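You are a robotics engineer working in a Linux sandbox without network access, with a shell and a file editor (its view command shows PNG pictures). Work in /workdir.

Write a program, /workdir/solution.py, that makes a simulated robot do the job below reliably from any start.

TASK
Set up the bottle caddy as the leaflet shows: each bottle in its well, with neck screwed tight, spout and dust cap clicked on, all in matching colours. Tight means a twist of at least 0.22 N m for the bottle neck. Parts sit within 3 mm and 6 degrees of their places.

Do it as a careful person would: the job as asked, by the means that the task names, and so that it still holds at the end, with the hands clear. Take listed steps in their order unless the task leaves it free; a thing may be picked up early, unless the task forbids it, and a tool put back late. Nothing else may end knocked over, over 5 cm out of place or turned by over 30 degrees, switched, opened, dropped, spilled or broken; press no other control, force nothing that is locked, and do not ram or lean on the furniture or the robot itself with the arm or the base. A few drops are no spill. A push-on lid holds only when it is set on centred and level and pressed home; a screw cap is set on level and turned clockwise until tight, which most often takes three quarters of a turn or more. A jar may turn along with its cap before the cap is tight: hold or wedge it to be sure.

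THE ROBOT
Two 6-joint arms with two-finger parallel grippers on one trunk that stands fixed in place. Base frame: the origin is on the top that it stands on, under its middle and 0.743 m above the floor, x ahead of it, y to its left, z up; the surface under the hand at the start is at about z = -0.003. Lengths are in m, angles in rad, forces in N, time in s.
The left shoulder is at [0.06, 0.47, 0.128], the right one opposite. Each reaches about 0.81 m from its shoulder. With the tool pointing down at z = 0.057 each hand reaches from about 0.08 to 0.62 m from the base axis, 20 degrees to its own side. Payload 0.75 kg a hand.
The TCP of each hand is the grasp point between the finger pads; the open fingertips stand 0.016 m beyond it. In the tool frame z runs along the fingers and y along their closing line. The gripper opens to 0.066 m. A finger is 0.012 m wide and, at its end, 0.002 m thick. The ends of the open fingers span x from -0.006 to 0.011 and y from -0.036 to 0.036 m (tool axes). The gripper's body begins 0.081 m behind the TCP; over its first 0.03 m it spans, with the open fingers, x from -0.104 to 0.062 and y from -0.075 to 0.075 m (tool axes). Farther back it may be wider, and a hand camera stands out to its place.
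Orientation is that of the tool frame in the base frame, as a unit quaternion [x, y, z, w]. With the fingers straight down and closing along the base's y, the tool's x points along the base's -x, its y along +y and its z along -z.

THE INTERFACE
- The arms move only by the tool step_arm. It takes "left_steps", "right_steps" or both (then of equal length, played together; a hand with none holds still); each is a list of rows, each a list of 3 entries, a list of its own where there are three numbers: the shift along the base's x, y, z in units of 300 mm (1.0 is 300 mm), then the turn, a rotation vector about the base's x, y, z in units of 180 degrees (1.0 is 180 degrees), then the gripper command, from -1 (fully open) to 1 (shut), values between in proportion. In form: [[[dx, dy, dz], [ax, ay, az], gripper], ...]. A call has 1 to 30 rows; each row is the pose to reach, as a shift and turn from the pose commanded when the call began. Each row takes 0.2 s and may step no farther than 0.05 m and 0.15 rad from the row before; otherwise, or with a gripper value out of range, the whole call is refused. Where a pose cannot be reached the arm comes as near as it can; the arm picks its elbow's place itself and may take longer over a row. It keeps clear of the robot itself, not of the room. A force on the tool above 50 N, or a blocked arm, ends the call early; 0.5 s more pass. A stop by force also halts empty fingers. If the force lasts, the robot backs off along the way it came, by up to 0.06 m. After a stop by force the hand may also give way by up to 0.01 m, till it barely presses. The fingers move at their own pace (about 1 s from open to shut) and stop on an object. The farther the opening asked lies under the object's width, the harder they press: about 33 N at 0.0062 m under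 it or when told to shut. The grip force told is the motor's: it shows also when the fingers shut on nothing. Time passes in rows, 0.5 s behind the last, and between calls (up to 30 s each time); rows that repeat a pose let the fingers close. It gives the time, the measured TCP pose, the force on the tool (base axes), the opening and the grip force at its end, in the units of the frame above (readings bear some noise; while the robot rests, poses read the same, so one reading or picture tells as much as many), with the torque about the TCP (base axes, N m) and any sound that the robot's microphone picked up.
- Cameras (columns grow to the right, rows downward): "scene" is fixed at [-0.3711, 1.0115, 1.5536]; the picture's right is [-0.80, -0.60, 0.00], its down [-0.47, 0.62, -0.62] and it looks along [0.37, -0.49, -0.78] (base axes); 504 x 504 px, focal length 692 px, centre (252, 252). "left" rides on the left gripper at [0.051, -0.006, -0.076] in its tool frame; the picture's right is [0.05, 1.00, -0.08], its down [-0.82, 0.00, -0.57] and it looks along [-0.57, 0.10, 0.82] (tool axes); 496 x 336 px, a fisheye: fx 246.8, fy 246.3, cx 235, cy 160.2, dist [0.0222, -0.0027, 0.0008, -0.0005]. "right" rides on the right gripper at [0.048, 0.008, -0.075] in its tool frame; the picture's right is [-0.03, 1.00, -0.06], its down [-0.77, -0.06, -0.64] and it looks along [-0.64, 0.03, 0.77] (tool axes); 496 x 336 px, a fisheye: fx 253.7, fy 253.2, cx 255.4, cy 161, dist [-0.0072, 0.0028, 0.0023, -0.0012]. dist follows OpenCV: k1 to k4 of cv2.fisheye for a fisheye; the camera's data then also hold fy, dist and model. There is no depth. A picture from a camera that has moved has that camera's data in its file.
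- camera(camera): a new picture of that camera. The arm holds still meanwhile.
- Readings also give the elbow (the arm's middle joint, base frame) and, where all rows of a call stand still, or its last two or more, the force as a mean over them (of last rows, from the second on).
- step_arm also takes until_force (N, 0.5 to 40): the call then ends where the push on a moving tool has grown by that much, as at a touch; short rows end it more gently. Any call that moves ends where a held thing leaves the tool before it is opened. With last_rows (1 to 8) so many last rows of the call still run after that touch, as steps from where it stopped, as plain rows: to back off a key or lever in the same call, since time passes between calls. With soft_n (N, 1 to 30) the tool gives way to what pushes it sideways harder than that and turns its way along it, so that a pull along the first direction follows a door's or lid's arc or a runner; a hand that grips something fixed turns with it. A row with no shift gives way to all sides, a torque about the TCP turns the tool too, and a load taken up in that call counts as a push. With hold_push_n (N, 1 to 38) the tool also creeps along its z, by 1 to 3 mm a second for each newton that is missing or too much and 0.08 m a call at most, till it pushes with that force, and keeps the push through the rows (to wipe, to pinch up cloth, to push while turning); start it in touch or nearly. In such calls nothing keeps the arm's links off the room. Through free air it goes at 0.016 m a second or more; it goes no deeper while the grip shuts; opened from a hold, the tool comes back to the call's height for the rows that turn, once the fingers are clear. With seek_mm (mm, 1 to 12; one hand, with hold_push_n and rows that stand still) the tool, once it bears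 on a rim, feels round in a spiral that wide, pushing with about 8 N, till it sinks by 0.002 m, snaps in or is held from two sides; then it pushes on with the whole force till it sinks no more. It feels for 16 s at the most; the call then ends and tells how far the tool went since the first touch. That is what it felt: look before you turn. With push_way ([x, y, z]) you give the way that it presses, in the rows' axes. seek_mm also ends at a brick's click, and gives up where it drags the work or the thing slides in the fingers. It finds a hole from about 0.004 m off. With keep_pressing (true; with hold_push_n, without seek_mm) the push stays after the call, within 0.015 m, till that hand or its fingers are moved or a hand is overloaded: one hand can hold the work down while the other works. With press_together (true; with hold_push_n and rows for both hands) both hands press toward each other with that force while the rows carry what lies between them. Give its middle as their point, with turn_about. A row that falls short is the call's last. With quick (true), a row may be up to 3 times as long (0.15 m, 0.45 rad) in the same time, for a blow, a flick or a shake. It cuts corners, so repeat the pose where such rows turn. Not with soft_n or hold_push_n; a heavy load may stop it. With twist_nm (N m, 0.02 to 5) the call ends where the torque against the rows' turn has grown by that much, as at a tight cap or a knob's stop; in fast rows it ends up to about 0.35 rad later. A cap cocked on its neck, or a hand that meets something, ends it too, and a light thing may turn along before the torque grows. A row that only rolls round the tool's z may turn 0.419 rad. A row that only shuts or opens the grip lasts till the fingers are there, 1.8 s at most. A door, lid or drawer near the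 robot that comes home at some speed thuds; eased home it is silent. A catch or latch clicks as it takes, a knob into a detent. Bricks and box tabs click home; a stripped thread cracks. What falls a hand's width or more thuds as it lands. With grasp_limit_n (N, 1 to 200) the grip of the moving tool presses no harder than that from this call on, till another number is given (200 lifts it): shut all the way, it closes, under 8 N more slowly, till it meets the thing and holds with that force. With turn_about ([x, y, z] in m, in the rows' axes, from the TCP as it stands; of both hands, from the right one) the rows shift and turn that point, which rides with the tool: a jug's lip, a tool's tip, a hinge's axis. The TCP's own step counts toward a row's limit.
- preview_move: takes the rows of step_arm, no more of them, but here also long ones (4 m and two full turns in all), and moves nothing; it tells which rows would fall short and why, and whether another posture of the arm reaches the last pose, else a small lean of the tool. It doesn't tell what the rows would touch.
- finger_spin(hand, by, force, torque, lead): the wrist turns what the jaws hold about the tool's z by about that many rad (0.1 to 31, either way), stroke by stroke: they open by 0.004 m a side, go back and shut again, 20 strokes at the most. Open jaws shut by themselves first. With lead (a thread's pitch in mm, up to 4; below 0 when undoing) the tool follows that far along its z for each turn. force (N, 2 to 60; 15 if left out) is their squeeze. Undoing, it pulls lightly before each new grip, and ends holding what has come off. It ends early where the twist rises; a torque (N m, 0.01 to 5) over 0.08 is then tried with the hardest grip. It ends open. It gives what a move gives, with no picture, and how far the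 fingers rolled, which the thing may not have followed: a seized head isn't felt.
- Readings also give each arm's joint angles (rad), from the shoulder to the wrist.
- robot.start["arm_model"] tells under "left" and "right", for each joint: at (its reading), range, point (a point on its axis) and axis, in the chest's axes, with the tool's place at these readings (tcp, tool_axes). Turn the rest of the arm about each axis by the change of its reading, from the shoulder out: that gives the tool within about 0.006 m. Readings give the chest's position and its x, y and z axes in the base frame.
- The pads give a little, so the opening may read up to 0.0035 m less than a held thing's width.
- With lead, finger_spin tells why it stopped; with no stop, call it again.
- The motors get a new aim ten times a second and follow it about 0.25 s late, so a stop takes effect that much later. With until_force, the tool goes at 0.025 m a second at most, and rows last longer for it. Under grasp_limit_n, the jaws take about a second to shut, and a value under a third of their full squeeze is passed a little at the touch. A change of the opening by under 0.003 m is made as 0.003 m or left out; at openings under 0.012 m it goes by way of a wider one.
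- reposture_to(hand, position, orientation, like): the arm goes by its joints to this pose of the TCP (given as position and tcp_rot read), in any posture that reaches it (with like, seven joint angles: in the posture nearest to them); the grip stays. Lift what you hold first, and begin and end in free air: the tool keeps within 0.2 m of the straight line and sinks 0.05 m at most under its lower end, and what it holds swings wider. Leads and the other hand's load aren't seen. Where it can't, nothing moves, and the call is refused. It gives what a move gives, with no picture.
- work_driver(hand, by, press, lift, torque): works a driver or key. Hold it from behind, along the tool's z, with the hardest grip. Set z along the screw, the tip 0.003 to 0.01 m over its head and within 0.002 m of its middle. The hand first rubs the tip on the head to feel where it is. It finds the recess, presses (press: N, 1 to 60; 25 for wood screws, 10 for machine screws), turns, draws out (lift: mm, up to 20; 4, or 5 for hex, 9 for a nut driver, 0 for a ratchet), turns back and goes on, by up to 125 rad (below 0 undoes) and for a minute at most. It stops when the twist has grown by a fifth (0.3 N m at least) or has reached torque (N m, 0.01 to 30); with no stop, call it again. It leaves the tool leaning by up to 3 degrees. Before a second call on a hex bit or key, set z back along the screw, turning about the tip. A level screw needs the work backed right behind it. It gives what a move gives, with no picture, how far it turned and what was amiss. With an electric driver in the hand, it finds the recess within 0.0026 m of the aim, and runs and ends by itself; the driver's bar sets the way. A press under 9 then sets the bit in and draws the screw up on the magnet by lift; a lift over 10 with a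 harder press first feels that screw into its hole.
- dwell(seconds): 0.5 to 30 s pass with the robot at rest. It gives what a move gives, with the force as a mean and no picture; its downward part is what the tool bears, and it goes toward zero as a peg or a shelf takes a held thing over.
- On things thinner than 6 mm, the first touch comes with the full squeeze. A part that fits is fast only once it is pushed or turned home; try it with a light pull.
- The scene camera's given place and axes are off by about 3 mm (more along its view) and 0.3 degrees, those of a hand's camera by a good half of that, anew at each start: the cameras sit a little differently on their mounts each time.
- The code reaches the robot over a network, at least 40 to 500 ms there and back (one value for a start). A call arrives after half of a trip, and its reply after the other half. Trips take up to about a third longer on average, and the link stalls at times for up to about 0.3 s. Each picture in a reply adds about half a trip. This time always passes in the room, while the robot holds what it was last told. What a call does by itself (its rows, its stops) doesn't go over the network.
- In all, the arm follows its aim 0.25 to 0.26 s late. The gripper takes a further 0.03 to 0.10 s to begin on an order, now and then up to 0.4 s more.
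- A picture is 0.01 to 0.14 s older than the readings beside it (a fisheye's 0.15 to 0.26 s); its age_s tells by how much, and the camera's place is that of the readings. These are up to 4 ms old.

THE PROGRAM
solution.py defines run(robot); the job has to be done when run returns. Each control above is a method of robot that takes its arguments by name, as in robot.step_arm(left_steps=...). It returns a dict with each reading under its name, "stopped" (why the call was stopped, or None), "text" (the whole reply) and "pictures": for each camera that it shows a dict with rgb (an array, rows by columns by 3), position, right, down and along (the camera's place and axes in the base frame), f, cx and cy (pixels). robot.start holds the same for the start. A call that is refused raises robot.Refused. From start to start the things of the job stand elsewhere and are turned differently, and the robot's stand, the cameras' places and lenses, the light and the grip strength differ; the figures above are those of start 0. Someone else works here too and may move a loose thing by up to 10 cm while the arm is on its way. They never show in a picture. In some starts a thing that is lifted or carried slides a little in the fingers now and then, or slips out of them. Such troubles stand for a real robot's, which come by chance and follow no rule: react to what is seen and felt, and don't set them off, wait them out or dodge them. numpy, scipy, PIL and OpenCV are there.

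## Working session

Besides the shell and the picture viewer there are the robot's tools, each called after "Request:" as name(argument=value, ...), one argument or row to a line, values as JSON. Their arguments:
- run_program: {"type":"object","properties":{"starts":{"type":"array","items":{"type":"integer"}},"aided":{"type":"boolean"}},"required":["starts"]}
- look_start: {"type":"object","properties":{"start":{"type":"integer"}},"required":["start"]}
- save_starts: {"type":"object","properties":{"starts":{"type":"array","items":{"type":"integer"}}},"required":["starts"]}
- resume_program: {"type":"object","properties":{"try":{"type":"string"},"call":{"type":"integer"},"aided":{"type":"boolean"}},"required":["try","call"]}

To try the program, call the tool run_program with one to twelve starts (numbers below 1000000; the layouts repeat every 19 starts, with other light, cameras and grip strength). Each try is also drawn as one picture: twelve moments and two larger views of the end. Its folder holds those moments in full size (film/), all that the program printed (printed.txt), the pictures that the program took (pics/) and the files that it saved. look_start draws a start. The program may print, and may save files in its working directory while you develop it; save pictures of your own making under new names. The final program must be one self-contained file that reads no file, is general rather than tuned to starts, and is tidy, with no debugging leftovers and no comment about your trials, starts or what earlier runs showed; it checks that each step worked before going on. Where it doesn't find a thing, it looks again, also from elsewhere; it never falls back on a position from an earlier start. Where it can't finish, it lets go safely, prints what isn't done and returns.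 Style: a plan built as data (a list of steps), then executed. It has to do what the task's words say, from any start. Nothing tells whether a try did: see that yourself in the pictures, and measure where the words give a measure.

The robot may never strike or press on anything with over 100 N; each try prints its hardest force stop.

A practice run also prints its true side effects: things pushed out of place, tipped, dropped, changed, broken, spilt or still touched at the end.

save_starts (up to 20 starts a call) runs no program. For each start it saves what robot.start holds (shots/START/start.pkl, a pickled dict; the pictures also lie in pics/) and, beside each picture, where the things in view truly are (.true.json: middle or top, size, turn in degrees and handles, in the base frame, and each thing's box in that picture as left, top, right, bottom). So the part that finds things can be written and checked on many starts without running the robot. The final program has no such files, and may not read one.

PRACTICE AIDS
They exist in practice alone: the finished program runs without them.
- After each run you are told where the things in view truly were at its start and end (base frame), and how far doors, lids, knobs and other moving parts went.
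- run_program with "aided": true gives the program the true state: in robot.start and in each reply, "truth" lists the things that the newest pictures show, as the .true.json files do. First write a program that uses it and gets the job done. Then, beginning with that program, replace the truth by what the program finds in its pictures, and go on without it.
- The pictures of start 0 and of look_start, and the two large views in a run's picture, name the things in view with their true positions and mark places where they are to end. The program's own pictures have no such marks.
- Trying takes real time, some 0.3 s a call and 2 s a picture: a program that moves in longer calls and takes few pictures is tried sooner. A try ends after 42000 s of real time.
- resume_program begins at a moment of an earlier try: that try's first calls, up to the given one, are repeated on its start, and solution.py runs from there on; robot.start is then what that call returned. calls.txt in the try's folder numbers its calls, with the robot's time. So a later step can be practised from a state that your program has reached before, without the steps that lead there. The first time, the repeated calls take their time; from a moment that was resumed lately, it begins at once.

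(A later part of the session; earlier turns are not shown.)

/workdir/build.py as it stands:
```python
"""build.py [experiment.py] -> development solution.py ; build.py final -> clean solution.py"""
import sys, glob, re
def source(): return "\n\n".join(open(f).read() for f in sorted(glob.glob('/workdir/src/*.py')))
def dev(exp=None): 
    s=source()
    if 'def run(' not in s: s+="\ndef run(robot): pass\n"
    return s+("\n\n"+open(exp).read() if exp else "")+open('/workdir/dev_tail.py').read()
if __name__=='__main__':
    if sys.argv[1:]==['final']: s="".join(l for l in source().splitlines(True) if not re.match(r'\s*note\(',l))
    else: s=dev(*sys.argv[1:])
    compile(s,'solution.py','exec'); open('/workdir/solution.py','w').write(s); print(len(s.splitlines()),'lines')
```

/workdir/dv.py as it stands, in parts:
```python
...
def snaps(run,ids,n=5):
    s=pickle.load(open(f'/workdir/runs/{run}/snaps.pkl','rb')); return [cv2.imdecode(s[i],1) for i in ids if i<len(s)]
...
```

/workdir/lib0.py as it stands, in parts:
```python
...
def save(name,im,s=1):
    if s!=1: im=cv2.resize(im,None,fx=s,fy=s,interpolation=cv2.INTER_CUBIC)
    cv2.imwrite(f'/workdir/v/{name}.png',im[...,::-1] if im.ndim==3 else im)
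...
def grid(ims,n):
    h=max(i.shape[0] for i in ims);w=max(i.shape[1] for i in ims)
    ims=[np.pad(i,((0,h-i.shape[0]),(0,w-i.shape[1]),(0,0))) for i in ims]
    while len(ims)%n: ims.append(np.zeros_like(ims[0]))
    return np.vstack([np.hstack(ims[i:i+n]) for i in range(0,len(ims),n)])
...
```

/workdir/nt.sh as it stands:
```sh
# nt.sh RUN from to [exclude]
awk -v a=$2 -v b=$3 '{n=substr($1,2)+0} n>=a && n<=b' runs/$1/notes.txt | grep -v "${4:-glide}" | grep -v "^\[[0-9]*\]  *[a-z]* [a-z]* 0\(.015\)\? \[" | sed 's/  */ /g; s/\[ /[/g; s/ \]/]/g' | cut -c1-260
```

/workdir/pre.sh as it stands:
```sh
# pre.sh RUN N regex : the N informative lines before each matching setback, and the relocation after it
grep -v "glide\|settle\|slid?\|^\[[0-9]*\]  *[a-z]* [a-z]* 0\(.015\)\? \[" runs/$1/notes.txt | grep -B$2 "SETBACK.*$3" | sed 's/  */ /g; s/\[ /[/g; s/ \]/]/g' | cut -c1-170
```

View /workdir/v/a.png

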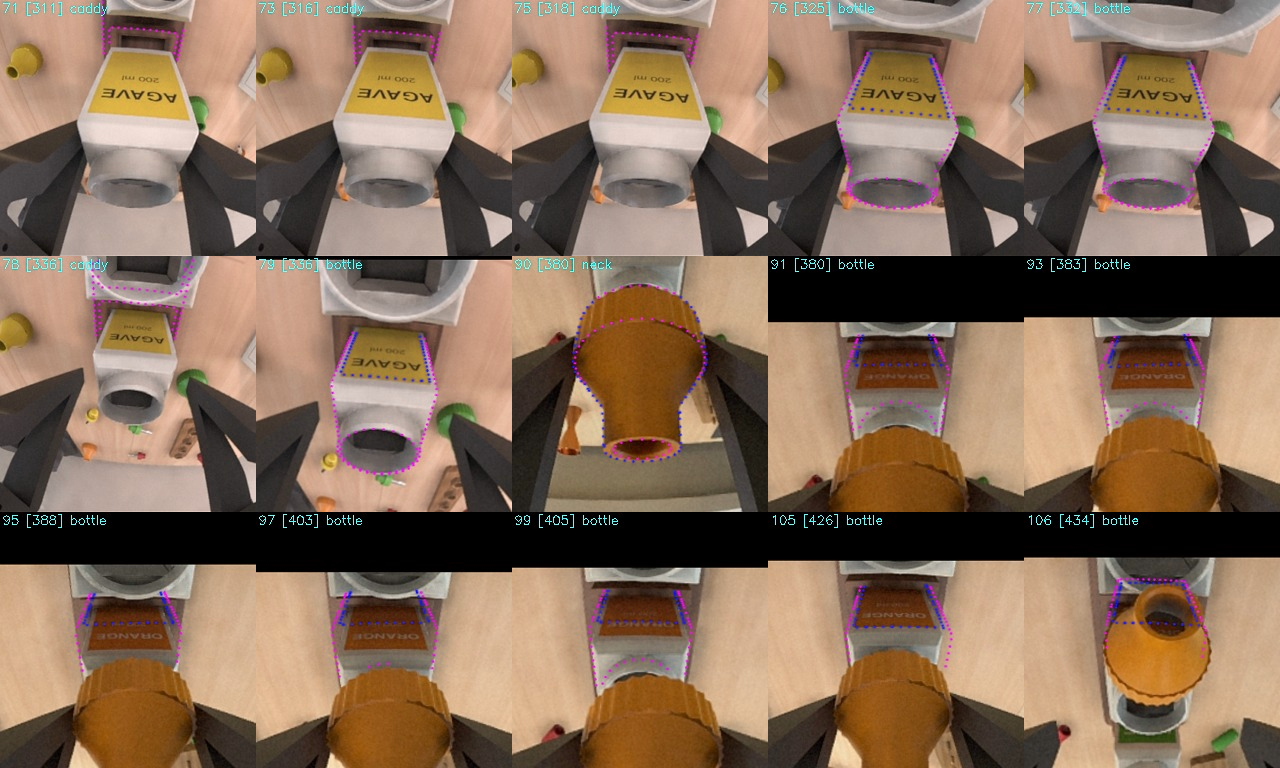

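View /workdir/v/b.png

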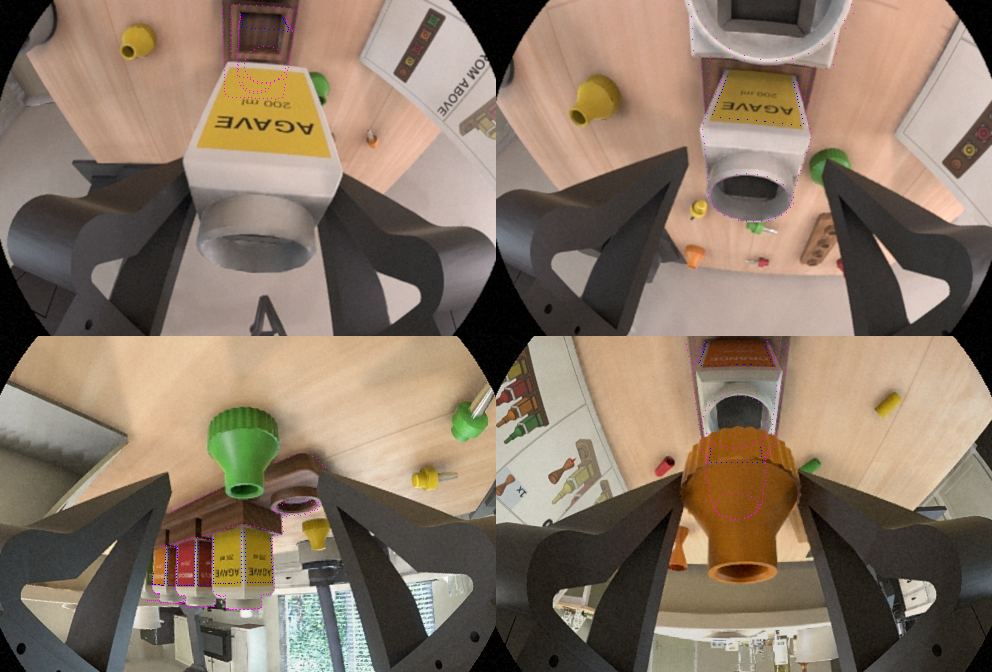

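```bash
cd /workdir && cat src/45_sight.py src/30_view.py src/10_geom.py; grep "\] *caddy\|pushed" runs/038_start119/notes.txt | sed 's/  */ /g' | cut -c1-120 | sed -n 14,60p
```

```text
# ---------------------------------------------------------------- fitting shapes to pictures

# Hue and its leeway in degrees, and the saturations between which a colour begins to count.
TINTS = {"green": (108, 30, 0.15, 0.5), "orange": (27, 11, 0.35, 0.85), "red": (-5, 14, 0.25, 0.65),
         "yellow": (47, 11, 0.35, 0.85), "copper": (14, 16, 0.35, 0.75), "walnut": (18, 14, 0.1, 0.35),
         "beech": (26, 9, 0.2, 0.6), "white": (0, 999, 0.4, 0.05)}
Edges = namedtuple("Edges", "view points pixels normals coloured")


def likeness(rgb, colour):
    """From 0 to 1, how much these white-balanced pixels look like the colour."""
    hue, leeway, pale, vivid = TINTS[colour]
    hsv = cv2.cvtColor(rgb.astype(np.float32).reshape(1, -1, 3), cv2.COLOR_RGB2HSV).reshape(rgb.shape)
    off = np.abs((hsv[..., 0] - hue + 180) % 360 - 180) / leeway
    return np.exp(-off ** 3) * ((hsv[..., 1] - pale) / (vivid - pale)).clip(0, 1) * ((hsv[..., 2] - 15) / 30).clip(0, 1)


def hiders(thing, others):
    """Those of the others that can hide the thing. A cap is not hidden by the spout that sticks in it."""
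    return [other for other in others if thing.kind != "cap" or other.colour != thing.colour]


def outline(thing, view, others):
    """The edges of the thing that the view should show. Normals point away from the coloured side."""
    shape, eye = thing.shape, thing.local(view.eye)
    lines = shape.edges(eye)
    crease = np.arange(len(lines))[::-1] < shape.creases
    seen = entry(shape.planes, eye, unit(lines[:, :3] - eye), -0.4 * MM).min(0) > length(lines[:, :3] - eye)
    points, ways, crease = lines[seen, :3], lines[seen, 3:], crease[seen]
    aside = unit(np.cross(points - eye, ways)) * MM

    def beside(offset):
        """0 for nothing, 1 for a plain and 2 for a coloured piece, so many mm to the side of each point."""
        hit = entry(shape.planes, eye, unit(points + offset * aside - eye))
        return np.isfinite(hit.min(0)) * (1 + shape.coloured[hit.argmin(0)])

    behind, ahead = beside(-0.45), beside(0.45)
    aside[ahead > behind] *= -1
    coloured = (behind == 2) != (ahead == 2)
    keep = np.where(coloured, beside(-2.5 * length(eye) / view.focal[0] / MM) == 2, (behind != ahead) | crease)
    keep[keep] = view.sees(thing.world(points[keep]), hiders(thing, others))
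    cells = np.column_stack([unit(points - eye) * length(eye - Z * shape.height / 2) // (0.6 * shape.step), coloured, crease])
    keep = np.flatnonzero(keep)[np.unique(cells[keep], axis=0, return_index=True)[1]]  # lines behind each other count once
    for other in (other for other in others if other.colour == thing.colour and other.shape.coloured.any()):
        coloured &= np.isinf(other.entry(view.eye, unit(thing.world(points) - view.eye), MM)[other.shape.coloured]).all(0)
    pixels, along, out = [view.project(thing.world((points + step)[keep])) for step in (0, ways * 1e-4, aside)]
    normals = unit(along - pixels)[:, ::-1] * [1, -1]
    normals *= np.sign(dot(normals, out - pixels))[:, None]
    return Edges(view, points[keep], pixels, normals, coloured[keep])


def feel(edges, colour, reach):
    """How many pixels along each normal the picture's edge lies, and from 0 to 1 how distinct it is."""
    steps = np.arange(-int(2 * reach) - 4, int(2 * reach) + 5) / 2
    line = edges.pixels[:, None] + steps[:, None] * edges.normals[:, None]
    along = edges.normals[:, None, ::-1] * [0.7, -0.7]
    strip = edges.view.colours(np.array([line - along, line + along])).mean(0)
    change = length(strip[:, 5:-1] + strip[:, 4:-2] - strip[:, 2:-4] - strip[:, 1:-5]) / (strip.mean((1, 2))[:, None] + 30)
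    like = likeness(strip, colour)
    strength = np.where(edges.coloured[:, None], 2.6 * np.sqrt(change * (like[:, :-6] - like[:, 6:]).clip(0)), 1.6 * change)
    peak = (change[:, 1:-1] >= change[:, :-2]) & (change[:, 1:-1] > change[:, 2:])
    strength = strength[:, 1:-1] * peak
    rows, best = np.arange(len(strip)), (strength * (1 - 0.6 * (steps[4:-4] / reach) ** 2)).argmax(1)
    before, at, after = [change[rows, best + k] for k in range(3)]
    fine = ((after - before) / (4 * at - 2 * before - 2 * after + 1e-9)).clip(-0.5, 0.5)
    return steps[4 + best] + fine / 2, strength[rows, best].clip(0, 1)


def fit(thing, views, others, spread, reaches=(8, 4, 2, 1), axes=np.eye(3)):
    """Moves the thing till its edges meet those in the pictures, looking so many mm far in each round.

    spread is how sure its pose is: mm along and degrees about the axes, then percent of its size.
    Returns the moved thing and the share of its outline that the pictures confirm.
    """
    pivot, x, score = pose(axes, thing.centre), np.zeros(7), 0.0
    spread, hung = np.multiply(spread, [MM] * 3 + [DEG] * 3 + [0.01]) + 1e-7, inverse(pivot) @ thing.pose
    idle = np.append(np.zeros(3), hung[:3, 2]) * thing.is_round  # a turn that changes nothing

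    def moved(x):
        place = nudged(pivot, x[:6] - idle * (idle @ x[:6])) @ hung
        return Thing(thing.kind, thing.colour, place, thing.size * (1 + x[6]), thing.shape)

    def misses(x):
        guess = moved(x)
        return np.concatenate([(dot(e.view.project(guess.world(e.points)) - e.pixels, e.normals) - offset)
                               for e, offset, _ in felt])[:, None]

    for reach in reaches:
        outlines = [e for e in (outline(moved(x), view, others) for view in views) if len(e.points) > 4]
        if not outlines:
            return thing, 0.0
        spans = [max(2.0, reach * MM * e.view.focal[0] / length(thing.centre - e.view.eye)) for e in outlines]
        felt = [(e, *feel(e, thing.colour, span)) for e, span in zip(outlines, spans)]
        strength = np.concatenate([s for _, _, s in felt])
        x = solve(misses, x, spread, np.mean(spans) * np.array([1.0, 0.45]), 0.6 * np.mean(spans) / (strength[:, None] + 1e-3))
    coloured = np.concatenate([e.coloured for e in outlines]) + 0.3
    return moved(x), (coloured * strength / (1 + (misses(x)[:, 0] / 1.1) ** 4)).sum() / (coloured.sum() + 8)


def best_of(matches):
    return max(matches, key=lambda match: match[1])


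def leading(matches, count):
    return [thing for thing, _ in sorted(matches, key=lambda match: -match[1])[:count]]
# ---------------------------------------------------------------- pictures

def wedge(*levels):
    """The planes round some rectangles, each given as z, least and most x, least and most y in mm."""
    corners = [[x, y, z] for z, *sides in levels for x in sides[:2] for y in sides[2:]]
    return np.resize(np.unique(ConvexHull(np.multiply(corners, MM)).equations.round(6), axis=0), (12, 4))


FINGER = np.array([wedge((16, -2, 9, 0, 2), (-30, -20, 21, 3, 21), (-62, -32, 32, 5, 33)),
                   wedge((-46, -24, 27, 20, 52), (-85, -24, 27, 5, 52)),
                   wedge((-77, -45, 20, -40, 80), (-105, -120, 20, -40, 80))])


def camera_pose(picture):
    axes = np.column_stack([picture["right"], picture["down"], picture["along"]])
    return pose(Rotation.from_matrix(axes).as_matrix(), picture["position"])


class View:
    """A hand camera's picture, with the arm's state when it was taken."""

    def __init__(self, arm, picture):
        self.arm, self.rgb, self.width = arm, picture["rgb"], arm.width
        self.focal = np.array([picture["f"], picture["fy"]])
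        self.centre = np.array([picture["cx"], picture["cy"]]) - 0.5
        self.lens = np.append(np.array(picture["dist"])[::-1], 1)
        self.reading = arm.joints_for(shift(arm.footing) @ camera_pose(picture) @ inverse(arm.told_mount))
        self.patches, self.load, self.hold = {}, arm.load, arm.hold
        self.place()

    def place(self):
        self.tool = self.arm.tool(self.reading + self.arm.offset)
        self.pose = self.tool @ self.arm.mount

    @property
    def eye(self):
        return self.pose[:3, 3]

    def pixels(self, local):
        """Where points given in the camera's frame show."""
        radius = length(local[..., :2]) + 1e-12
        angle = np.arctan2(radius, local[..., 2])
        bent = angle * np.polyval(self.lens, np.minimum(angle, 1.3) ** 2)
        return local[..., :2] * (bent / radius)[..., None] * self.focal + self.centre

    def project(self, points):
        return self.pixels((points - self.eye) @ self.pose[:3, :3])

    def bearings(self, pixels):
        """Unit rays through pixels, in the camera's frame."""
        flat = (pixels - self.centre) / self.focal
        angle = bent = length(flat) + 1e-12
        for _ in range(4):
            angle = bent / np.polyval(self.lens, np.minimum(angle, 1.3) ** 2)
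        return np.concatenate([flat * (np.sin(angle) / bent)[..., None], np.cos(angle)[..., None]], -1)

    def rays(self, pixels):
        return self.bearings(pixels) @ self.pose[:3, :3].T

    def in_field(self, pixels, margin=2):
        inside = ((pixels > margin) & (pixels < np.array(self.rgb.shape[1::-1]) - 1 - margin)).all(-1)
        return inside & (length((pixels - self.centre) / self.focal) < 1.04)

    def to_fingers(self, rays, grown=0.5 * MM):
        """How far each ray runs till it meets the camera's own gripper."""
        eye, rays = self.arm.mount[:3, 3], rays @ self.tool[:3, :3]
        return np.min([entry(FINGER, eye * mirror - Y * self.width / 2, rays * mirror, grown).min(0)
                       for mirror in ([1, 1, 1], [1, -1, 1])], 0)

    def sees(self, points, things=(), grown=1.5 * MM):
        """Which points are in the picture, with neither the fingers nor these things in front of them."""
        rays, distance = unit(points - self.eye), length(points - self.eye)
        seen = self.in_field(self.project(points))
        seen[seen] = self.to_fingers(rays[seen]) > distance[seen]
        for thing in things:
            thing = thing.at(self.tool @ self.hold) if thing is self.load else thing
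            near = seen & (length(np.cross(rays, thing.centre - self.eye)) < thing.reach)
            if near.any():
                seen[near] = thing.entry(self.eye, rays[near], grown).min(0) > distance[near]
        return seen

    def clear_mask(self):
        rows, columns = np.indices(self.rgb.shape[:2])[:, 2::4, 2::4]
        pixels = np.column_stack([columns.ravel(), rows.ravel()])
        clear = self.in_field(pixels, 0) & np.isinf(self.to_fingers(self.rays(pixels), 2 * MM))
        return np.kron(clear.reshape(rows.shape), np.ones((4, 4), np.uint8))

    def colours(self, pixels):
        """The white-balanced colours at any pixels, whole or not."""
        flat = np.resize(pixels.astype(np.float32), (pixels.size // 2048 + 1, 1024, 2))
        found = cv2.remap(self.rgb, flat, None, cv2.INTER_LINEAR, borderMode=cv2.BORDER_REPLICATE)
        return found.reshape(-1, 3)[:pixels.size // 2].reshape(pixels.shape[:-1] + (3,)) * self.arm.balance
# ---------------------------------------------------------------- geometry
# A pose is a 4 x 4 matrix; most functions also take stacks of them.

def length(v):
    return np.linalg.norm(v, axis=-1)


def unit(v):
    v = np.asarray(v, float)
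    return v / (length(v)[..., None] + 1e-12)


def dot(a, b):
    return np.sum(a * b, axis=-1)


def heading(angle):
    return np.stack([np.cos(angle), np.sin(angle), np.zeros(np.shape(angle))], -1)


def pose(rotation, position):
    shape = np.broadcast_shapes(np.shape(rotation)[:-2], np.shape(position)[:-1])
    out = np.zeros(shape + (4, 4))
    out[..., :3, :3], out[..., :3, 3], out[..., 3, 3] = rotation, position, 1
    return out


def shift(vector):
    return pose(np.eye(3), np.asarray(vector, float))


def turn(axis, angle=1.0):
    vector = np.asarray(axis, float) * np.asarray(angle, float)[..., None]
    matrix = Rotation.from_rotvec(vector.reshape(-1, 3)).as_matrix()
    return pose(matrix.reshape(vector.shape + (3,)), np.zeros(3))


def frame(z, y, position):
    """The pose whose z axis is z and whose y axis is as near to y as can be."""
    z, y = np.broadcast_arrays(unit(z), y)
    x = unit(np.cross(y, z))
    return pose(np.stack([x, np.cross(z, x), z], -1), position)


def carry(a, points):
    """Points given in the frame a, in the frame that a is given in."""
    return points @ np.swapaxes(a[..., :3, :3], -1, -2) + (a[..., None, :3, 3] if np.ndim(points) > 1 else a[..., :3, 3])


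def nudged(a, step):
    """The pose a, shifted and turned along its own axes by a 6-vector."""
    return a @ shift(step[..., :3]) @ turn(step[..., 3:])


def gap(a, b):
    """Shift and rotation vector, in base axes, that lead from pose b to pose a."""
    spin = a[..., :3, :3] @ np.swapaxes(b[..., :3, :3], -1, -2)
    return a[..., :3, 3] - b[..., :3, 3], Rotation.from_matrix(spin).as_rotvec()


def between(a, b, count):
    """Poses along the straight way from a to b, both included."""
    move, spin = gap(b, a)
    share = np.linspace(0, 1, count)
    return pose(turn(spin, share)[:, :3, :3] @ a[:3, :3], a[:3, 3] + share[:, None] * move)


def solve(residuals, start, spread, scales, noise):
    """Robust Gauss-Newton. Each unknown has a prior of 0 +- spread; residuals gives one row a measurement."""
    x = np.array(start, float)
    for scale in scales:
        miss = residuals(x)
        weight = 1 / (1 + dot(miss, miss) / scale ** 2)[:, None] / noise
        slope = np.stack([((residuals(x + d) - miss) * weight).ravel() / 1e-6 for d in np.eye(len(x)) * 1e-6], 1)
        normal = slope.T @ slope + np.diag(1 / np.square(spread))
        x -= np.linalg.solve(normal, slope.T @ (miss * weight).ravel() + x / np.square(spread))
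    return x
[434] caddy 0.39 [-0.4 0.7 0. ] -1.042
[464] caddy 0.53 [-0. 0.3 -0. ] -1.002
[490] caddy 0.5 [ 0.4 2. -0. ] -0.8419
[516] caddy 0.45 [ 0.2 -2.6 0. ] -1.061
[562] pushed? 0 0.2685
[562] caddy 0 [0. 0. 0.] -1.061
[591] pushed? 0.1561 0.4322
[591] caddy 0.43 [-1.7 10.1 0. ] -1.448
[659] caddy [ 0.3375 0.0105 -0.0017] [ 0.0289 -0.0872 -0.9449] 0.952 0.6171
[742] caddy [ 0.3375 0.0103 -0.0019] [ 0.0711 -0.0818 -0.9513] 0.9517 0.6159
[816] caddy [ 0.3375 0.0102 -0.0017] [ 0.0306 -0.0667 -0.9465] 0.9515 0.6123
[898] caddy [ 0.3375 0.0102 -0.0019] [ 0.0247 -0.0835 -0.9253] 0.9518 0.6119
[972] caddy [ 0.3374 0.0105 -0.0017] [ 0.0305 -0.0764 -0.9014] 0.9518 0.613
[999] caddy 0.54 [ 0.2 -1.9 0. ] -1.308
[1124] caddy [ 0.3375 0.0105 -0.0017] [ 0.0084 -0.0854 -0.9307] 0.9519 0.6144
[1204] caddy [ 0.3375 0.0105 -0.0017] [ 0.0327 -0.0737 -0.9684] 0.9518 0.6097
[1281] caddy [ 0.3375 0.0101 -0.0021] [ 0.1514 -0.0566 -0.9575] 0.9534 0.6022
[1355] caddy [ 0.3375 0.0104 -0.0019] [ 0.0461 -0.099 -0.9243] 0.9519 0.6104
[1377] caddy 0.68 [-0.2 0.5 0. ] -0.8802
[1494] caddy [ 0.3376 0.0106 -0.0017] [ 0.0258 -0.0757 -0.9414] 0.9517 0.6147
[1571] caddy [ 0.3375 0.0106 -0.0016] [ 0.0382 -0.0947 -0.9372] 0.9518 0.6156
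[1645] caddy [ 0.3375 0.0106 -0.0018] [ 0.0402 -0.089 -0.9589] 0.9518 0.6111
[1679] caddy 0.54 [ 0.4 -2. 0. ] -1.451
[1779] caddy [ 0.3375 0.0104 -0.0018] [ 0.0368 -0.0908 -0.9404] 0.9515 0.6153
[1847] caddy [ 0.3375 0.0105 -0.0017] [ 0.041 -0.0958 -0.9574] 0.9514 0.6167
[1924] caddy [ 0.3376 0.0101 -0.0021] [ 0.1532 -0.0659 -0.9072] 0.9532 0.601
[1992] caddy [ 0.3375 0.0105 -0.0016] [ 0.0286 -0.0941 -0.9149] 0.9516 0.6085
[2066] caddy [ 0.3376 0.0105 -0.002 ] [ 0.0565 -0.0909 -0.9224] 0.952 0.6116
[2134] caddy [ 0.3376 0.0101 -0.0021] [ 0.1488 -0.0829 -0.9264] 0.9534 0.5967
[2154] caddy 0.57 [ 0. -2. 0.] -1.21
[2298] caddy [ 0.3375 0.0102 -0.0021] [ 0.1193 -0.0624 -0.9332] 0.9533 0.6037
[2372] caddy [ 0.3376 0.0107 -0.0017] [ 0.0323 -0.0796 -0.9471] 0.9518 0.6113
[2449] caddy [ 0.3375 0.0107 -0.0017] [ 0.0356 -0.0849 -0.9395] 0.9517 0.6148
[2533] caddy [ 0.3376 0.0102 -0.002 ] [ 0.1132 -0.0781 -0.9557] 0.9532 0.6037
[2553] caddy 0.56 [0.6 0.1 0. ] -1.005
[2660] caddy [ 0.3376 0.0102 -0.0021] [ 0.1047 -0.0734 -0.9226] 0.9533 0.6064
[2737] caddy [ 0.3376 0.0102 -0.0023] [ 0.1452 -0.0563 -0.9172] 0.9537 0.6031
[2813] caddy [ 0.3375 0.0106 -0.0018] [ 0.0107 -0.0826 -0.9455] 0.9515 0.6149
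[2834] caddy 0.5 [-0.2 0. 0. ] -1.021
[2854] caddy 0.49 [-0.1 -0.4 0. ] -1.07
[2928] caddy [ 0.3376 0.0107 -0.0015] [-0.066 -0.0699 -0.9153] 0.9519 0.6005
[2996] caddy [ 0.3376 0.0107 -0.0015] [-0.0884 -0.0485 -0.914 ] 0.9516 0.5968
[3073] caddy [ 0.3376 0.0107 -0.0014] [-0.0381 -0.0503 -0.8904] 0.9518 0.5987
[3141] caddy [ 0.3376 0.0108 -0.0015] [-0.0498 -0.0647 -0.9005] 0.9514 0.5973
[3217] caddy [ 0.3376 0.0107 -0.0015] [-0.0738 -0.0617 -0.9244] 0.9519 0.6012
[3285] caddy [ 0.3376 0.0107 -0.0015] [-0.0539 -0.0623 -0.9061] 0.952 0.5953
[3293] caddy 0.58 [-0. 1.4 0. ] -1.174
```

```bash
cd /workdir && grep -n "SETBACK\|STEP.*yellow spout" runs/038_start117/notes.txt | cut -c1-130 | head -30; sh pre.sh 038_start117 32 "not seen on its seat" | head -60
```

```text
120:[70] STEP clear yellow spout 
1167:[959] STEP insert yellow spout checkpoint 959
1217:[995] SETBACK insert yellow spout the yellow spout is not seen on its seat 
1233:[1002] STEP insert yellow spout checkpoint 1002
1234:[1002] STEP click yellow spout checkpoint 1002
1265:[1030] SETBACK click yellow spout the yellow spout did not click 
1321:[1110] STEP insert yellow spout checkpoint 1110
1381:[1145] SETBACK insert yellow spout the yellow spout is not seen on its seat 
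1389:[1152] STEP insert yellow spout checkpoint 1152
1390:[1152] STEP click yellow spout checkpoint 1152
1425:[1182] SETBACK click yellow spout the yellow spout did not click 
1433:[1189] STEP insert yellow spout checkpoint 1189
1449:[1209] SETBACK insert yellow spout the fingers did not close rightly on the yellow spout 
1497:[1289] STEP insert yellow spout checkpoint 1289
1498:[1289] STEP click yellow spout checkpoint 1289
1529:[1324] SETBACK click yellow spout the yellow spout did not click 
1541:[1330] STEP insert yellow spout checkpoint 1330
1542:[1330] STEP click yellow spout checkpoint 1330
1584:[1372] SETBACK click yellow spout the yellow spout did not click 
1592:[1378] STEP insert yellow spout checkpoint 1378
1593:[1378] STEP click yellow spout checkpoint 1378
1626:[1412] SETBACK click yellow spout the yellow spout did not click 
[950] push [-0.2 0.1 -4.6] [-2.5 -7.9 22.1]
[951] robot: step_arm ['heard: snap']
[951] push [-0. 0. -5.6] [-0.9 -3.6 24.3]
[954] released 0.3544 10.38 [3.5 8.1 3.9]
[956] released 0.6493 -4.562 [5.2 12.3 3.3]
[958] released 0.6948 -2.454 [-3.9 -9.3 -3.4]
[959] clicked 
[959] STEP insert yellow spout checkpoint 959
[959] choice yellow spout [inf, 2.9] right 52
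[963] refit yellow spout 1 0.7 [1.5 0.5 0.5] [-0.7 -0.7 1.8] #203
[967] refit yellow spout 2 0.74 [-0.1 -0.1 0.] [-0.3 -0.3 -0.1] #204
[971] refit yellow spout 2 0.73 [-0.1 -0.1 -0.1] [-0.4 -0.4 -0.] #205
[972] lower 0.9644 [0.7 -1.5 0.3] [2.5 1.2 1.8]
[973] took yellow spout 24 24.46 12.3 0 [3.5 2.9 -0.5]
[975] hold yellow spout 0.64 [-0.2 -0. -0.5] [-0. -1.2 -0.] #206
[978] caddy 0.58 [-0.2 -0.2 -0.] -4.719
[980] hold yellow spout 0.39 [-0.5 -0.1 0.8] [0.1 -0.8 0.2] #207
[980] refit yellow bottle 1 0.58 [-0.4 -0.3 0.7] [0. -0. -0.5] #208
[982] hold yellow spout 0.36 [-0.7 -0. 1.] [-0.1 -0.7 -0.1] #209
[982] refit yellow bottle 1 0.56 [-0.1 -0.1 1.4] [0. -0. 0.5] #210
[984] hold yellow spout 0.34 [-0.3 -0.1 0.5] [0. -0.4 0.] #211
[984] refit yellow bottle 1 0.63 [-0.6 0.3 -0.3] [0. 0. -1.6] #212
[987] lower 14.04 [-0.4 -2.3 10.9] [0.6 -0.1 2.9]
[988] lower 10.04 [-0.3 -1.8 9.7] [-1. -1.7 7.]
[989] lower 6.04 [0.2 -1.7 8.9] [-1. -0.3 9.7]
[990] eased 6.84 [-0.1 -1.8 9.2] [1.9 0.4 5.5]
[991] hold yellow spout 0.39 [0.4 -0.1 0.1] [-0.3 -3.3 -0.5] #213
[991] in -1.6 [-0.6 -2.5 7.8] 3.386 
[993] released 0.2827 -3.805 [1.1 -0.3 0.6]
[995] caddy 0.66 [0.4 -0.2 -0.] -4.576
[995] below 0.8 [-1.2 0.5 0.5] #214
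[995] seated 0.37 [3. 2.2 -4.4] 0.8463 #215 
[995] SETBACK insert yellow spout the yellow spout is not seen on its seat 
--
[1110] below 0.84 [2.5 0.1 -0.3] #230
[1110] seated 0.43 [4.6 5.9 0.9] 10.34 #231 
[1110] STEP insert yellow spout checkpoint 1110
[1110] choice yellow spout [11.6, 6.1] right 7
[1112] caddy 0.64 [0.2 -0.1 -0.] -4.493
[1114] refit yellow spout 1 0.22 [1. -3.1 1.4] [1. -3.5 0.6] #232
[1116] refit yellow spout 2 0.26 [1.6 0.7 2.7] [0.8 -1.7 0.3] #233
[1119] refit yellow spout 2 0.27 [2.8 0.4 -0.4] [0.8 -0.9 0.2] #234
[1121] lower 8.674e-14 [1.5 -0.8 1.2] [2. 3.4 2.3]
[1122] lower -2 [0.7 -0.7 -1.4] [-0.3 -1.4 -1.2]
[1123] took yellow spout 23.6 24.46 16.0 0 [-1.9 -2.7 0.6]
[1125] swung? 0.2531 0.3007 0.58
[1125] hold yellow spout 0.25 [-1.7 -0.1 -1.8] [0.1 -4.2 0.] #235
[1127] caddy 0.61 [-0.1 0.4 -0.] -4.553
[1129] hold yellow spout 0.37 [-0. -0. -2.] [-0.1 -2.9 -0.] #236
[1129] refit yellow bottle 1 0.72 [2.1 -2.6 1.1] [0. 0. 0.1] #237
[1131] hold yellow spout 0.41 [0.6 0.1 -0.7] [-0.1 -0.1 -0.] #238
[1131] refit yellow bottle 1 0.72 [-0.2 -0.1 0.2] [0. 0. -0.] #239
[1133] hold yellow spout 0.44 [0.3 0. 0.1] [-0.1 -2. -0.] #240
[1133] refit yellow bottle 1 0.76 [0. -0.1 -0.1] [0. 0. -0.] #241
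[1135] lower 14.04 [0. 0.3 14.1] [1.9 5. 3.8]
[1136] lower 10.04 [1. 1.4 13.2] [1. 0.3 6.9]
[1137] drift [1.2 1.6 0.] [0.9 0.4 11.4]
[1138] lower 6.04 [0.6 -0. 8.4] [1.2 1.3 7.]
[1139] lower 2.04 [1.1 1.1 7.2] [2.9 3.6 10.]
[1140] eased 2.84 [0.9 0.5 7.1] [0.5 -1.4 5.9]
```

```bash
cd /workdir && cat src/20_arm.py
```

```text
# ---------------------------------------------------------------- arms

UPPER_ARM, FOREARM, HAND = np.array([0.05955, 0.0, 0.3]), 0.3, 0.19974
FULL_OPENING = 0.066
BRUSH, TOUCH = 7.0, 11.0  # N: upward forces that the joints' friction seldom and never explains
LEVEL_FIRST = np.array([1, 1, 0.45])  # how much a miss along x, y and z counts
JOINT_PLAY = np.array([2.7, 10.8, 6.0, 2.0, 2.4, 3.3]) * 1e-3  # how far friction lets a joint trail its aim
JOINT_DROOP = np.array([0.0, 2.6, 2.1, 17.0, 13.0, 0.0]) * 1e-3  # rad for each N m of the arm's own weight
JOINT_LOW = np.array([-2.6, -1.7, 0.38, -2.95, 0.2, -2.98])
JOINT_HIGH = np.array([2.6, 1.19, 3.0, 2.95, 2.16, 2.98])

# The arm's bulk as spheres (x, y, z, radius), in the frames of its links; a finger's from its inner face.
UPPER_BULK = np.array([[0, 0, 170, 35], [0, 0, 230, 35], [10, 0, 290, 45], [60, 0, 300, 52]]) * MM
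FORE_BULK = np.array([[0, 0, z, 40] for z in (60, 110, 160, 210, 255)]) * MM
HAND_BULK = np.array([[x, y, -93, 18] for x in (-10, 10) for y in (-60, -30, 0, 30, 60)] + [
    [-14, 0, -115, 36], [-92, 0, -115, 34], [-58, 0, -125, 28], [52, 0, -86, 23], [35, 0, -112, 22],
    [0, 0, -150, 38], [0, 0, -195, 42]]) * MM
FINGER_BULK = np.array([[x, 1 + 0.23 * up, 16 - up, 1.2 + 0.21 * up] for up in (1.5, 5, 10, 17, 27, 40, 57, 76)
                        for x in (-1 - 0.22 * up, 8 + 0.13 * up)] + [[x, 37, -63, 15] for x in (-10, 14)]) * MM


def hand_bulk(opening):
    finger = FINGER_BULK + [0, opening / 2, 0, 0]
    return np.vstack([HAND_BULK, finger, finger * [1, -1, 1, 1]])


class Link:
    """The connection to the robot, with its newest readings."""

    def __init__(self, robot):
        self.robot, self.reading = robot, robot.start
        self.workpiece, self.clicked = None, set()  # the part that is worked on, and those that were heard to snap home

    def __call__(self, control, **arguments):
        try:
            reply = getattr(self.robot, control)(**arguments)
        except self.robot.Refused as refusal:
            raise Setback(f"{control} was refused: {refusal}") from refusal
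        if "left_position" in reply:
            self.reading = reply
        if "snap" in reply["text"] and self.workpiece and self.workpiece.kind in ("spout", "cap"):
            self.clicked.add(self.workpiece)
        return reply

    @property
    def snapped(self):
        return self.workpiece in self.clicked


class Arm:
    """One arm. Joint angles and poses are the true ones: the readings plus the calibrated offsets."""

    def __init__(self, link, side):
        self.link, self.side, self.sign = link, side, 1 if side == "left" else -1
        self.shoulder = np.add(link.reading["chest position"], link.reading["arm_model"][side]["point"][1]).round(3)
        self.offset, self.footing = np.zeros(6), np.zeros(3)  # errors of the joint readings and the shoulder's place
        self.opening, self.shunned = FULL_OPENING, []  # shunned are the tool poses at which something went wrong
        self.load = self.hold = self.match = None  # the part in the hand, its pose in the tool frame and that pose's score
        self.span = 0.0  # how wide it was when it was taken
        self.told_mount = inverse(self.read_pose()) @ camera_pose(link.reading["pictures"][side])
        self.mount, self.balance = self.told_mount, np.ones(3, np.float32)
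        self.meant = self.aim = self.joints  # where the arm is to be, and what the motors were told for that
        self.lead, self.trim = np.zeros((2, 6))  # what the aim holds against friction, and against errors seen

    def start_anew(self):
        """Commands the arm to stay where it is, so that the motors' aim is known exactly from here on."""
        self.meant, self.lead, self.trim = self.joints, np.zeros(6), np.zeros(6)
        self.aim = self.aim_for(self.meant)
        told = shift(-self.footing) @ self.tool(self.aim)
        with suppress(Setback):
            self.link("reposture_to", hand=self.side, position=told[:3, 3].tolist(), like=self.read("joint angles").tolist(),
                      orientation=Rotation.from_matrix(told[:3, :3]).as_quat().tolist())

    def read(self, name):
        return np.array(self.link.reading[f"{self.side}_{name}"])

    def read_pose(self):
        return pose(Rotation.from_quat(self.read("tcp_rot")).as_matrix(), self.read("position"))

    def read_joints(self):
        told = np.delete(self.read("joint angles"), 2) * [-self.sign, 1, 1, -self.sign, 1, -self.sign]
        solved = self.joints_for(shift(self.footing) @ self.read_pose())
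        return (told + solved) / 2 if np.abs(told - solved).max() < 0.02 else told

    @property
    def joints(self):
        return self.read_joints() + self.offset

    @property
    def pose(self):
        return self.tool(self.joints)

    @property
    def width(self):
        return float(self.read("gripper_width"))

    @property
    def holds_on(self):
        return self.load is not None and self.width > 4 * MM

    @property
    def has_slipped(self):
        """Whether the fingers have lost their load, or hold it only by a narrower place than at first."""
        return self.load is not None and (self.width < self.span - 5 * MM or not self.holds_on)

    @property
    def support(self):
        return self.read("force")[2]

    @property
    def twist(self):
        """The torque against a clockwise turn of the tool, in N m."""
        return -self.read("moment") @ self.read_pose()[:3, 2]

    def links(self, q):
        """Poses of the upper arm, forearm, wrist and tool."""
        upper = shift(self.shoulder + self.footing) @ turn(Z, q[..., 0]) @ turn(Y, q[..., 1])
        fore = upper @ shift(UPPER_ARM) @ turn(Y, q[..., 2])
        wrist = fore @ shift(Z * FOREARM) @ turn(Z, q[..., 3]) @ turn(Y, q[..., 4])
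        return upper, fore, wrist, wrist @ turn(Z, q[..., 5]) @ shift(Z * HAND)

    def tool(self, q):
        return self.links(q)[3]

    def bulk(self, q, opening, *loads):
        """Middles and radii of the spheres that fill the arm, the hand and what it holds."""
        upper, fore, _, tool = self.links(q)
        parts = [(upper, UPPER_BULK), (fore, FORE_BULK), (tool, np.vstack([hand_bulk(opening), *loads]))]
        return (np.concatenate([carry(link, spheres[:, :3]) for link, spheres in parts], -2),
                np.concatenate([spheres[:, 3] for _, spheres in parts]))

    def joints_for(self, tool):
        """Elbow-up joint angles; out of reach the elbow is straight, which lies beyond its limit."""
        wrist = tool[..., :3, 3] - HAND * tool[..., :3, 2] - self.shoulder - self.footing
        span, upper = length(wrist), length(UPPER_ARM)
        waist = np.arctan2(wrist[..., 1], wrist[..., 0])
        slope = np.arctan2(length(wrist[..., :2]), wrist[..., 2])
        rise = np.arccos(np.clip((upper ** 2 + span ** 2 - FOREARM ** 2) / (2 * upper * span), -1, 1))
        fore = slope + np.arccos(np.clip((FOREARM ** 2 + span ** 2 - upper ** 2) / (2 * FOREARM * span), -1, 1))
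        lean = slope - rise - np.arctan2(UPPER_ARM[0], UPPER_ARM[2])
        m = turn(Y, -fore) @ turn(Z, -waist) @ tool
        return np.stack([waist, lean, fore - lean, np.arctan2(m[..., 1, 2], m[..., 0, 2]),
                         np.arccos(np.clip(m[..., 2, 2], -1, 1)), np.arctan2(m[..., 2, 1], -m[..., 2, 0])], -1)

    def within_reach(self, tool):
        """The pose, drawn toward the shoulder as far as the arm's length demands."""
        wrist = tool[..., :3, 3] - HAND * tool[..., :3, 2] - self.shoulder - self.footing
        return shift(unit(wrist) * (0.6005 - length(wrist)).clip(None, 0)[..., None]) @ tool

    def leeway(self, q):
        """How far, in rad, the joints are from their limits, the wrist from the waist and the hand from the forearm."""
        out = FOREARM * np.sin(q[..., 1] + q[..., 2]) + UPPER_ARM[2] * np.sin(q[..., 1]) + UPPER_ARM[0] * np.cos(q[..., 1])
        fold = np.arccos(-0.73 * np.sin(q[..., 4]) * np.cos(q[..., 5]) - 0.68 * np.cos(q[..., 4]))
        return np.min([(q - JOINT_LOW).min(-1), (JOINT_HIGH - q).min(-1), 4 * (out - 0.1), fold - 0.55], 0)

    def route(self, start, goal, room, margin=15 * MM):
        """A path of joint angles to the goal on which room(q) keeps the margin, or as much as its ends have."""
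        ends, rng = np.array([start, goal]), np.random.default_rng(0)
        cramped, lever = room(ends) - 2 * MM, np.array([0.5, 0.5, 0.4, 0.2, 0.2, 0.1])

        def passable(a, b):
            way = np.linspace(a, b, 3 + int(length((b - a) * lever) / 0.02))
            wanted = (cramped + 0.15 * (length((way[:, None] - ends) * lever) - 0.02).clip(0)).min(1)
            return (room(way) > np.minimum(margin, wanted)).all()

        if passable(*ends):
            return ends[1:]
        lifted = [self.joints_for(shift(Z * lift) @ self.tool(ends)) for lift in (0.04, 0.08, 0.13, 0.2)]
        random = np.linspace(*ends, 240) + rng.normal([0, -0.15, -0.1, 0, 0, 0], 0.25, (240, 6)) * rng.uniform(0.4, 2, (240, 1))
        nodes = np.vstack([*lifted, random])
        nodes = np.vstack([ends, nodes[(self.leeway(nodes) > 0) & (room(nodes) > 1.5 * margin)]])
        cost, checked = length((nodes[:, None] - nodes) * lever) + 0.05, set()
        for _ in range(900):
            before = dijkstra(cost, indices=1, return_predecessors=True)[1]
            way = [0]
            while way[-1] not in (1, -9999):
                way.append(before[way[-1]])
            if way[-1] != 1:
                break
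            for a, b in set(zip(way, way[1:])) - checked:
                if not passable(nodes[a], nodes[b]):
                    cost[a, b] = cost[b, a] = 0
                    cost[[a, b]] *= 1.01
                    break
                checked.add((a, b))
            else:
                return nodes[way[1:]]
        raise Setback(f"the {self.side} arm has no free way")

    def jacobian(self, q, tip):
        """How a point of the tool frame shifts and turns with each joint."""
        return np.hstack(gap(self.tool(q + np.eye(6) * 1e-6) @ shift(tip), self.tool(q) @ shift(tip))).T / 1e-6

    def aim_for(self, q):
        """The aim that holds the arm's weight at these joint angles."""
        upper, fore, _, tool = self.links(q[..., None, :] + np.eye(7, 6) * 1e-6)
        energy = 7.8 * upper[..., 2, :] @ [0.02, 0, 0.2, 1] + 7.4 * fore[..., 2, :] @ [0, 0, 0.17, 1]
        energy += 7.8 * tool[..., 2, :] @ [0, 0, -0.13, 1]
        return q - self.offset + self.trim + JOINT_DROOP * (energy[..., :6] - energy[..., 6:]) / 1e-6

    def send(self, aims, **options):
        """Runs the motors through these aims, one row each."""
        for first in range(0, len(aims), 25):
            batch = np.array(aims[first:first + 25])
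            moves, spins = gap(self.tool(batch), self.tool(self.aim))
            grip = float(np.clip(1 - 2 * self.opening / FULL_OPENING, -1, 1))
            rows = [[(m / 0.3).tolist(), (s / np.pi).tolist(), grip] for m, s in zip(moves, spins)]
            reply = self.link("step_arm", **{f"{self.side}_steps": rows}, **options)
            self.aim = batch[-1]
            if reply["stopped"] or "out of reach" in reply["text"]:
                self.start_anew()
                raise Setback(f"the {self.side} arm did not get there: {reply['stopped'] or 'out of reach'}")

    def check_free(self):
        if self.support > TOUCH + 2:
            self.start_anew()
            raise Setback(f"the {self.side} hand has met something")

    def glide(self, path, pace=1.0, free=True, **options):
        """Follows a path of joint angles, easing in and out, with each aim ahead by the joint's play."""
        path = np.vstack([self.meant, path])
        path = np.vstack([np.linspace(a, b, 2 + int(np.abs(b - a).max() / 0.05))[:-1]
                          for a, b in zip(path, path[1:])] + [path[-1]])
        tools = self.tool(path)
        moves, spins = gap(tools[1:], tools[:-1])
        rows = np.max([length(moves) / 0.036, length(spins) / 0.115, np.abs(np.diff(path, axis=0)).max(1) / 0.18], 0)
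        way = np.append(0, np.cumsum(rows + 1e-9))
        for count in itertools.count(2):
            k = np.arange(count)
            speed = np.minimum(pace, np.minimum(0.35 * (k + 1), 0.04 * 2.2 ** np.minimum(k[::-1], 9)))
            if speed.sum() >= way[-1]:
                break
        marks = np.append(0, np.cumsum(speed)) / speed.sum() * way[-1]
        stops = np.stack([np.interp(marks, way, column) for column in path.T], 1)
        aims = self.aim_for(stops[1:])
        for aim, step in zip(aims, np.diff(stops, axis=0)):
            self.lead = np.clip(self.lead + 4 * step, -JOINT_PLAY, JOINT_PLAY)
            aim += self.lead
        self.meant = path[-1]
        self.send([*aims, aims[-1]], **options)
        if free:
            self.check_free()
            self.trim += 0.4 * (self.meant - self.joints)
        note("        glide", count, (gap(self.pose, tools[-1])[0] / MM).round(1), ((self.joints - path[-1]) * 1e3).round(1))

    def line(self, goal, pace=0.5, free=True):
        """Takes the tool straight to a pose; free tells that it will touch nothing."""
        path = self.joints_for(between(self.tool(self.meant), self.within_reach(goal), 9))
        if self.leeway(path[1:]).min() < min(-0.1, self.leeway(path[0])) or np.abs(np.diff(path, axis=0)).max() > 0.5:
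            raise Setback(f"the {self.side} arm cannot go straight to a pose")
        self.glide(path[1:], pace, free)

    def mend(self, miss, tip):
        """Moves a point of the tool frame by about this much, with the joints that have least play."""
        ease = np.array([0.4, 0.2, 0.4, 1, 1, 0])
        rates = self.jacobian(self.joints, tip)[:3] * ease * LEVEL_FIRST[:, None]
        wanted = 0.8 * miss.clip(-2.5 * MM, 2.5 * MM) * LEVEL_FIRST
        step = ease * (rates.T @ np.linalg.solve(rates @ rates.T + 1e-3 * np.eye(3), wanted))
        self.trim += step
        self.send([self.aim + step])

    def settle(self, goal, tip=np.zeros(3)):
        """Goes to a nearby pose, then works off what is left at the tip."""
        goal = self.within_reach(goal)
        self.line(goal, 0.3)
        for _ in range(3):
            miss = carry(goal, tip) - carry(self.pose, tip)
            if length(miss * LEVEL_FIRST) < 0.9 * MM:
                break
            self.mend(miss, tip)
            self.check_free()
        note("        settle", _, ((carry(goal, tip) - carry(self.pose, tip)) / MM).round(1))

    def lower(self, goal, guided=np.inf):
        """Lowers the tool in short steps to a pose, or till it rests lightly on something.

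        Down to the height over that pose from which the load is guided, its drift to the side is worked off.
        """
        asked, above = (self.tool(self.meant) - goal)[2, 3], (self.pose - goal)[2, 3]
        while above > MM and not self.link.snapped and self.support < TOUCH:
            for _ in range(2 if above > guided and self.support < BRUSH else 0):
                drift = ((self.pose - goal) @ self.hold)[:3, 3] * [1, 1, 0]
                if length(drift) > 1.2 * MM:
                    self.mend(-drift, self.hold[:3, 3])
                    note("      drift", (drift / MM).round(1), (((self.pose - goal) @ self.hold)[:3, 3] / MM).round(1))
            asked -= np.clip(above, 2 * MM, 4 * MM)
            self.line(shift(Z * asked) @ goal, 0.15, free=False)
            before, above = above, (self.pose - goal)[2, 3]
            note("      lower", asked / MM, ((self.pose - goal)[:3, 3] / MM).round(1), self.read("force"))
            if above - asked > (2.5 * MM if self.support > BRUSH else 8 * MM if before - above < 1.5 * MM else 20 * MM):
                break
        for eased in asked + np.array([0.8, 1.8, 3, 5]) * MM:
            if self.support > BRUSH:
                self.line(shift(Z * eased) @ goal, 0.15, free=False)
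                note("      eased", eased / MM, ((self.pose - goal)[:3, 3] / MM).round(1), self.read("force"))

    def push_till_snap(self):
        """Bears down harder and harder, keeping the tool over the same spot, and then eases off."""
        start = self.tool(self.meant)
        for _ in range(25):
            sunk = (start - self.pose)[2, 3]
            if self.link.snapped or sunk > 14 * MM or length(self.read("force")) > 43:
                break
            self.send([self.aim + self.joints_for(shift(-Z * (sunk + 3.5 * MM)) @ start) - self.joints])
            note("      push", ((self.pose - start)[:3, 3] / MM).round(1), self.read("force"))
        self.send(np.linspace(self.aim, self.aim_for(self.joints), 4))
        self.meant, self.lead = self.joints, np.zeros(6)

    def grip(self, opening, **options):
        """Moves the fingers, with the joints at ease."""
        self.opening, lead, self.lead = opening, self.lead, np.zeros(6)
        self.send([self.aim - lead] * (6 if opening else 10), **options)
```

```bash
cd /workdir && cat > /tmp/a.py <<'E'
from dv import *
r='038_start117'
save('a',grid(snaps(r,list(range(206,231))),5))
E
./py /tmp/a.py; sh nt.sh 038_start117 995 1040 "glide\|settle" | cut -c1-150;  sh nt.sh 038_start117 1139 1190 "glide\|settle\|push \|lower" | cut -c1-150
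```

```text
[995] caddy 0.66 [0.4 -0.2 -0.] -4.576
[995] below 0.8 [-1.2 0.5 0.5] #214
[995] seated 0.37 [3. 2.2 -4.4] 0.8463 #215 
[995] SETBACK insert yellow spout the yellow spout is not seen on its seat 
[1002] relocate yellow spout [0.44, 0.4, 0.0] [0.2598 -0.1287 0.1835] [0.2636 -0.1233 0.1723] [-0.0757 0.0994 0.9922] ['#216', '#217', '#218']
[1002] caddy 0.75 [-0.6 0.6 -0.] -4.514
[1002] below 0.83 [0.5 0. -0.9] #219
[1002] seated 0.47 [2.1 3.7 -1.] 8.581 #220 
[1002] STEP insert yellow spout checkpoint 1002
[1002] STEP click yellow spout checkpoint 1002
[1002] choice yellow spout [7.5, 0.1] right 0
[1004] caddy 0.7 [-0.3 0.1 -0.] -4.506
[1006] refit yellow spout 1 0.21 [-0.7 -0.5 1.4] [0. 0. -0.] #221
[1008] refit yellow spout 2 0.22 [-0.3 -0.5 3.5] [-0. -0. 0.] #222
[1010] refit yellow spout 2 0.19 [-1.9 -0.2 2.9] [-0. 0. 0.] #223
[1011] lower -0.9496 [1.1 -0.7 0.5] [4.8 6.5 1.8]
[1013] push [0.8 0.8 0.3] [3.2 6.4 7.8]
[1014] push [-0.2 -0. 0.1] [0.8 2.7 5.9]
[1015] push [-0.6 -0.9 -0.3] [-3.6 -5.6 7.4]
[1016] push [-0.4 -0.6 -0.4] [-1.2 -2.9 14.7]
[1017] push [0.3 0.4 -0.4] [-4.8 -8.1 15.]
[1018] push [0.1 1.1 -0.3] [-0.3 0. 23.7]
[1019] push [0.3 1.8 -0.3] [-0.7 0.2 29.]
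[1020] push [-0.2 1. -0.4] [0.9 2. 33.7]
[1021] push [-0.1 -0.2 -0.5] [-3.4 -6. 28.3]
[1022] push [-0.1 -0.2 -0.5] [-2.7 -3.6 34.]
[1023] push [0.1 -0.3 -0.5] [-1.8 -4.4 36.7]
[1024] push [-0.1 -0.2 -0.6] [-4.4 -8.2 37.6]
[1025] push [-0.3 -0.1 -0.6] [-6. -9.2 41.2]
[1026] push [-0.2 0.1 -0.6] [-6.9 -12.6 41.4]
[1029] released 0.282 0.05825 [-1.1 -3.8 -2.]
[1030] clicked 
[1030] SETBACK click yellow spout the yellow spout did not click 
[1140] eased 2.84 [0.9 0.5 7.1] [0.5 -1.4 5.9]
[1141] slid? 0.3707 0.3641 0.4433
[1141] hold yellow spout 0.37 [0.4 0.3 -0.4] [0.1 -2.1 0.] #242
[1141] in -1.6 [0.8 0.4 6.4] 0.7878 
[1143] released 0.1968 -0.06751 [1.8 4.2 1.6]
[1145] caddy 0.58 [0.1 0.7 -0.] -4.594
[1145] below 0.48 [1.6 -1. 0.5] #243
[1145] seated 0.26 [0.4 -4.4 13.8] 1.207 #244 
[1145] SETBACK insert yellow spout the yellow spout is not seen on its seat 
[1152] relocate yellow spout [0.34, 0.41, 0.0] [0.2616 -0.1286 0.1804] [0.2597 -0.1261 0.1691] [-0.0166 0.0556 0.9983] ['#245', '#246', '#247']
[1152] caddy 0.76 [-0.5 -1.1 -0.] -4.517
[1152] below 0.8 [1.8 -0.7 -0.6] #248
[1152] seated 0.4 [-0.4 0.6 -2.1] 2.268 #249 
[1152] STEP insert yellow spout checkpoint 1152
[1152] STEP click yellow spout checkpoint 1152
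[1152] choice yellow spout [7.4, 0.1] right 0
[1154] caddy 0.62 [0.4 -0.2 0.] -4.654
[1156] refit yellow spout 1 0.25 [-0.5 -1.3 0.4] [0. 0. 0.] #250
[1158] refit yellow spout 2 0.26 [-0.2 0.1 -0.3] [0. 0. 0.] #251
[1161] refit yellow spout 2 0.2 [-0.1 0. -1.4] [0. 0. 0.] #252
[1164] eased -1.694 [0.3 2.9 4.1] [1. 2.2 10.2]
[1165] eased -0.6938 [0.2 2.9 4.] [-1.1 -0.7 6.6]
[1181] released 0.1263 -7.829 [-1.2 -1.6 -0.5]
[1182] clicked 
[1182] SETBACK click yellow spout the yellow spout did not click 
[1189] relocate yellow spout [0.4, 0.38, 0.0] [0.2586 -0.128 0.1693] [0.261 -0.1259 0.1658] [-0.0556 0.0637 0.9964] ['#253', '#254', '#255']
[1189] caddy 0.76 [-0.7 0.3 -0.] -4.523
[1189] below 0.82 [2.6 -0.6 -0.3] #256
[1189] seated 0.4 [0.5 1.5 -7.6] 5.207 #257 
[1189] STEP insert yellow spout checkpoint 1189
[1189] choice yellow spout [7.3, 2.8] right 0
```

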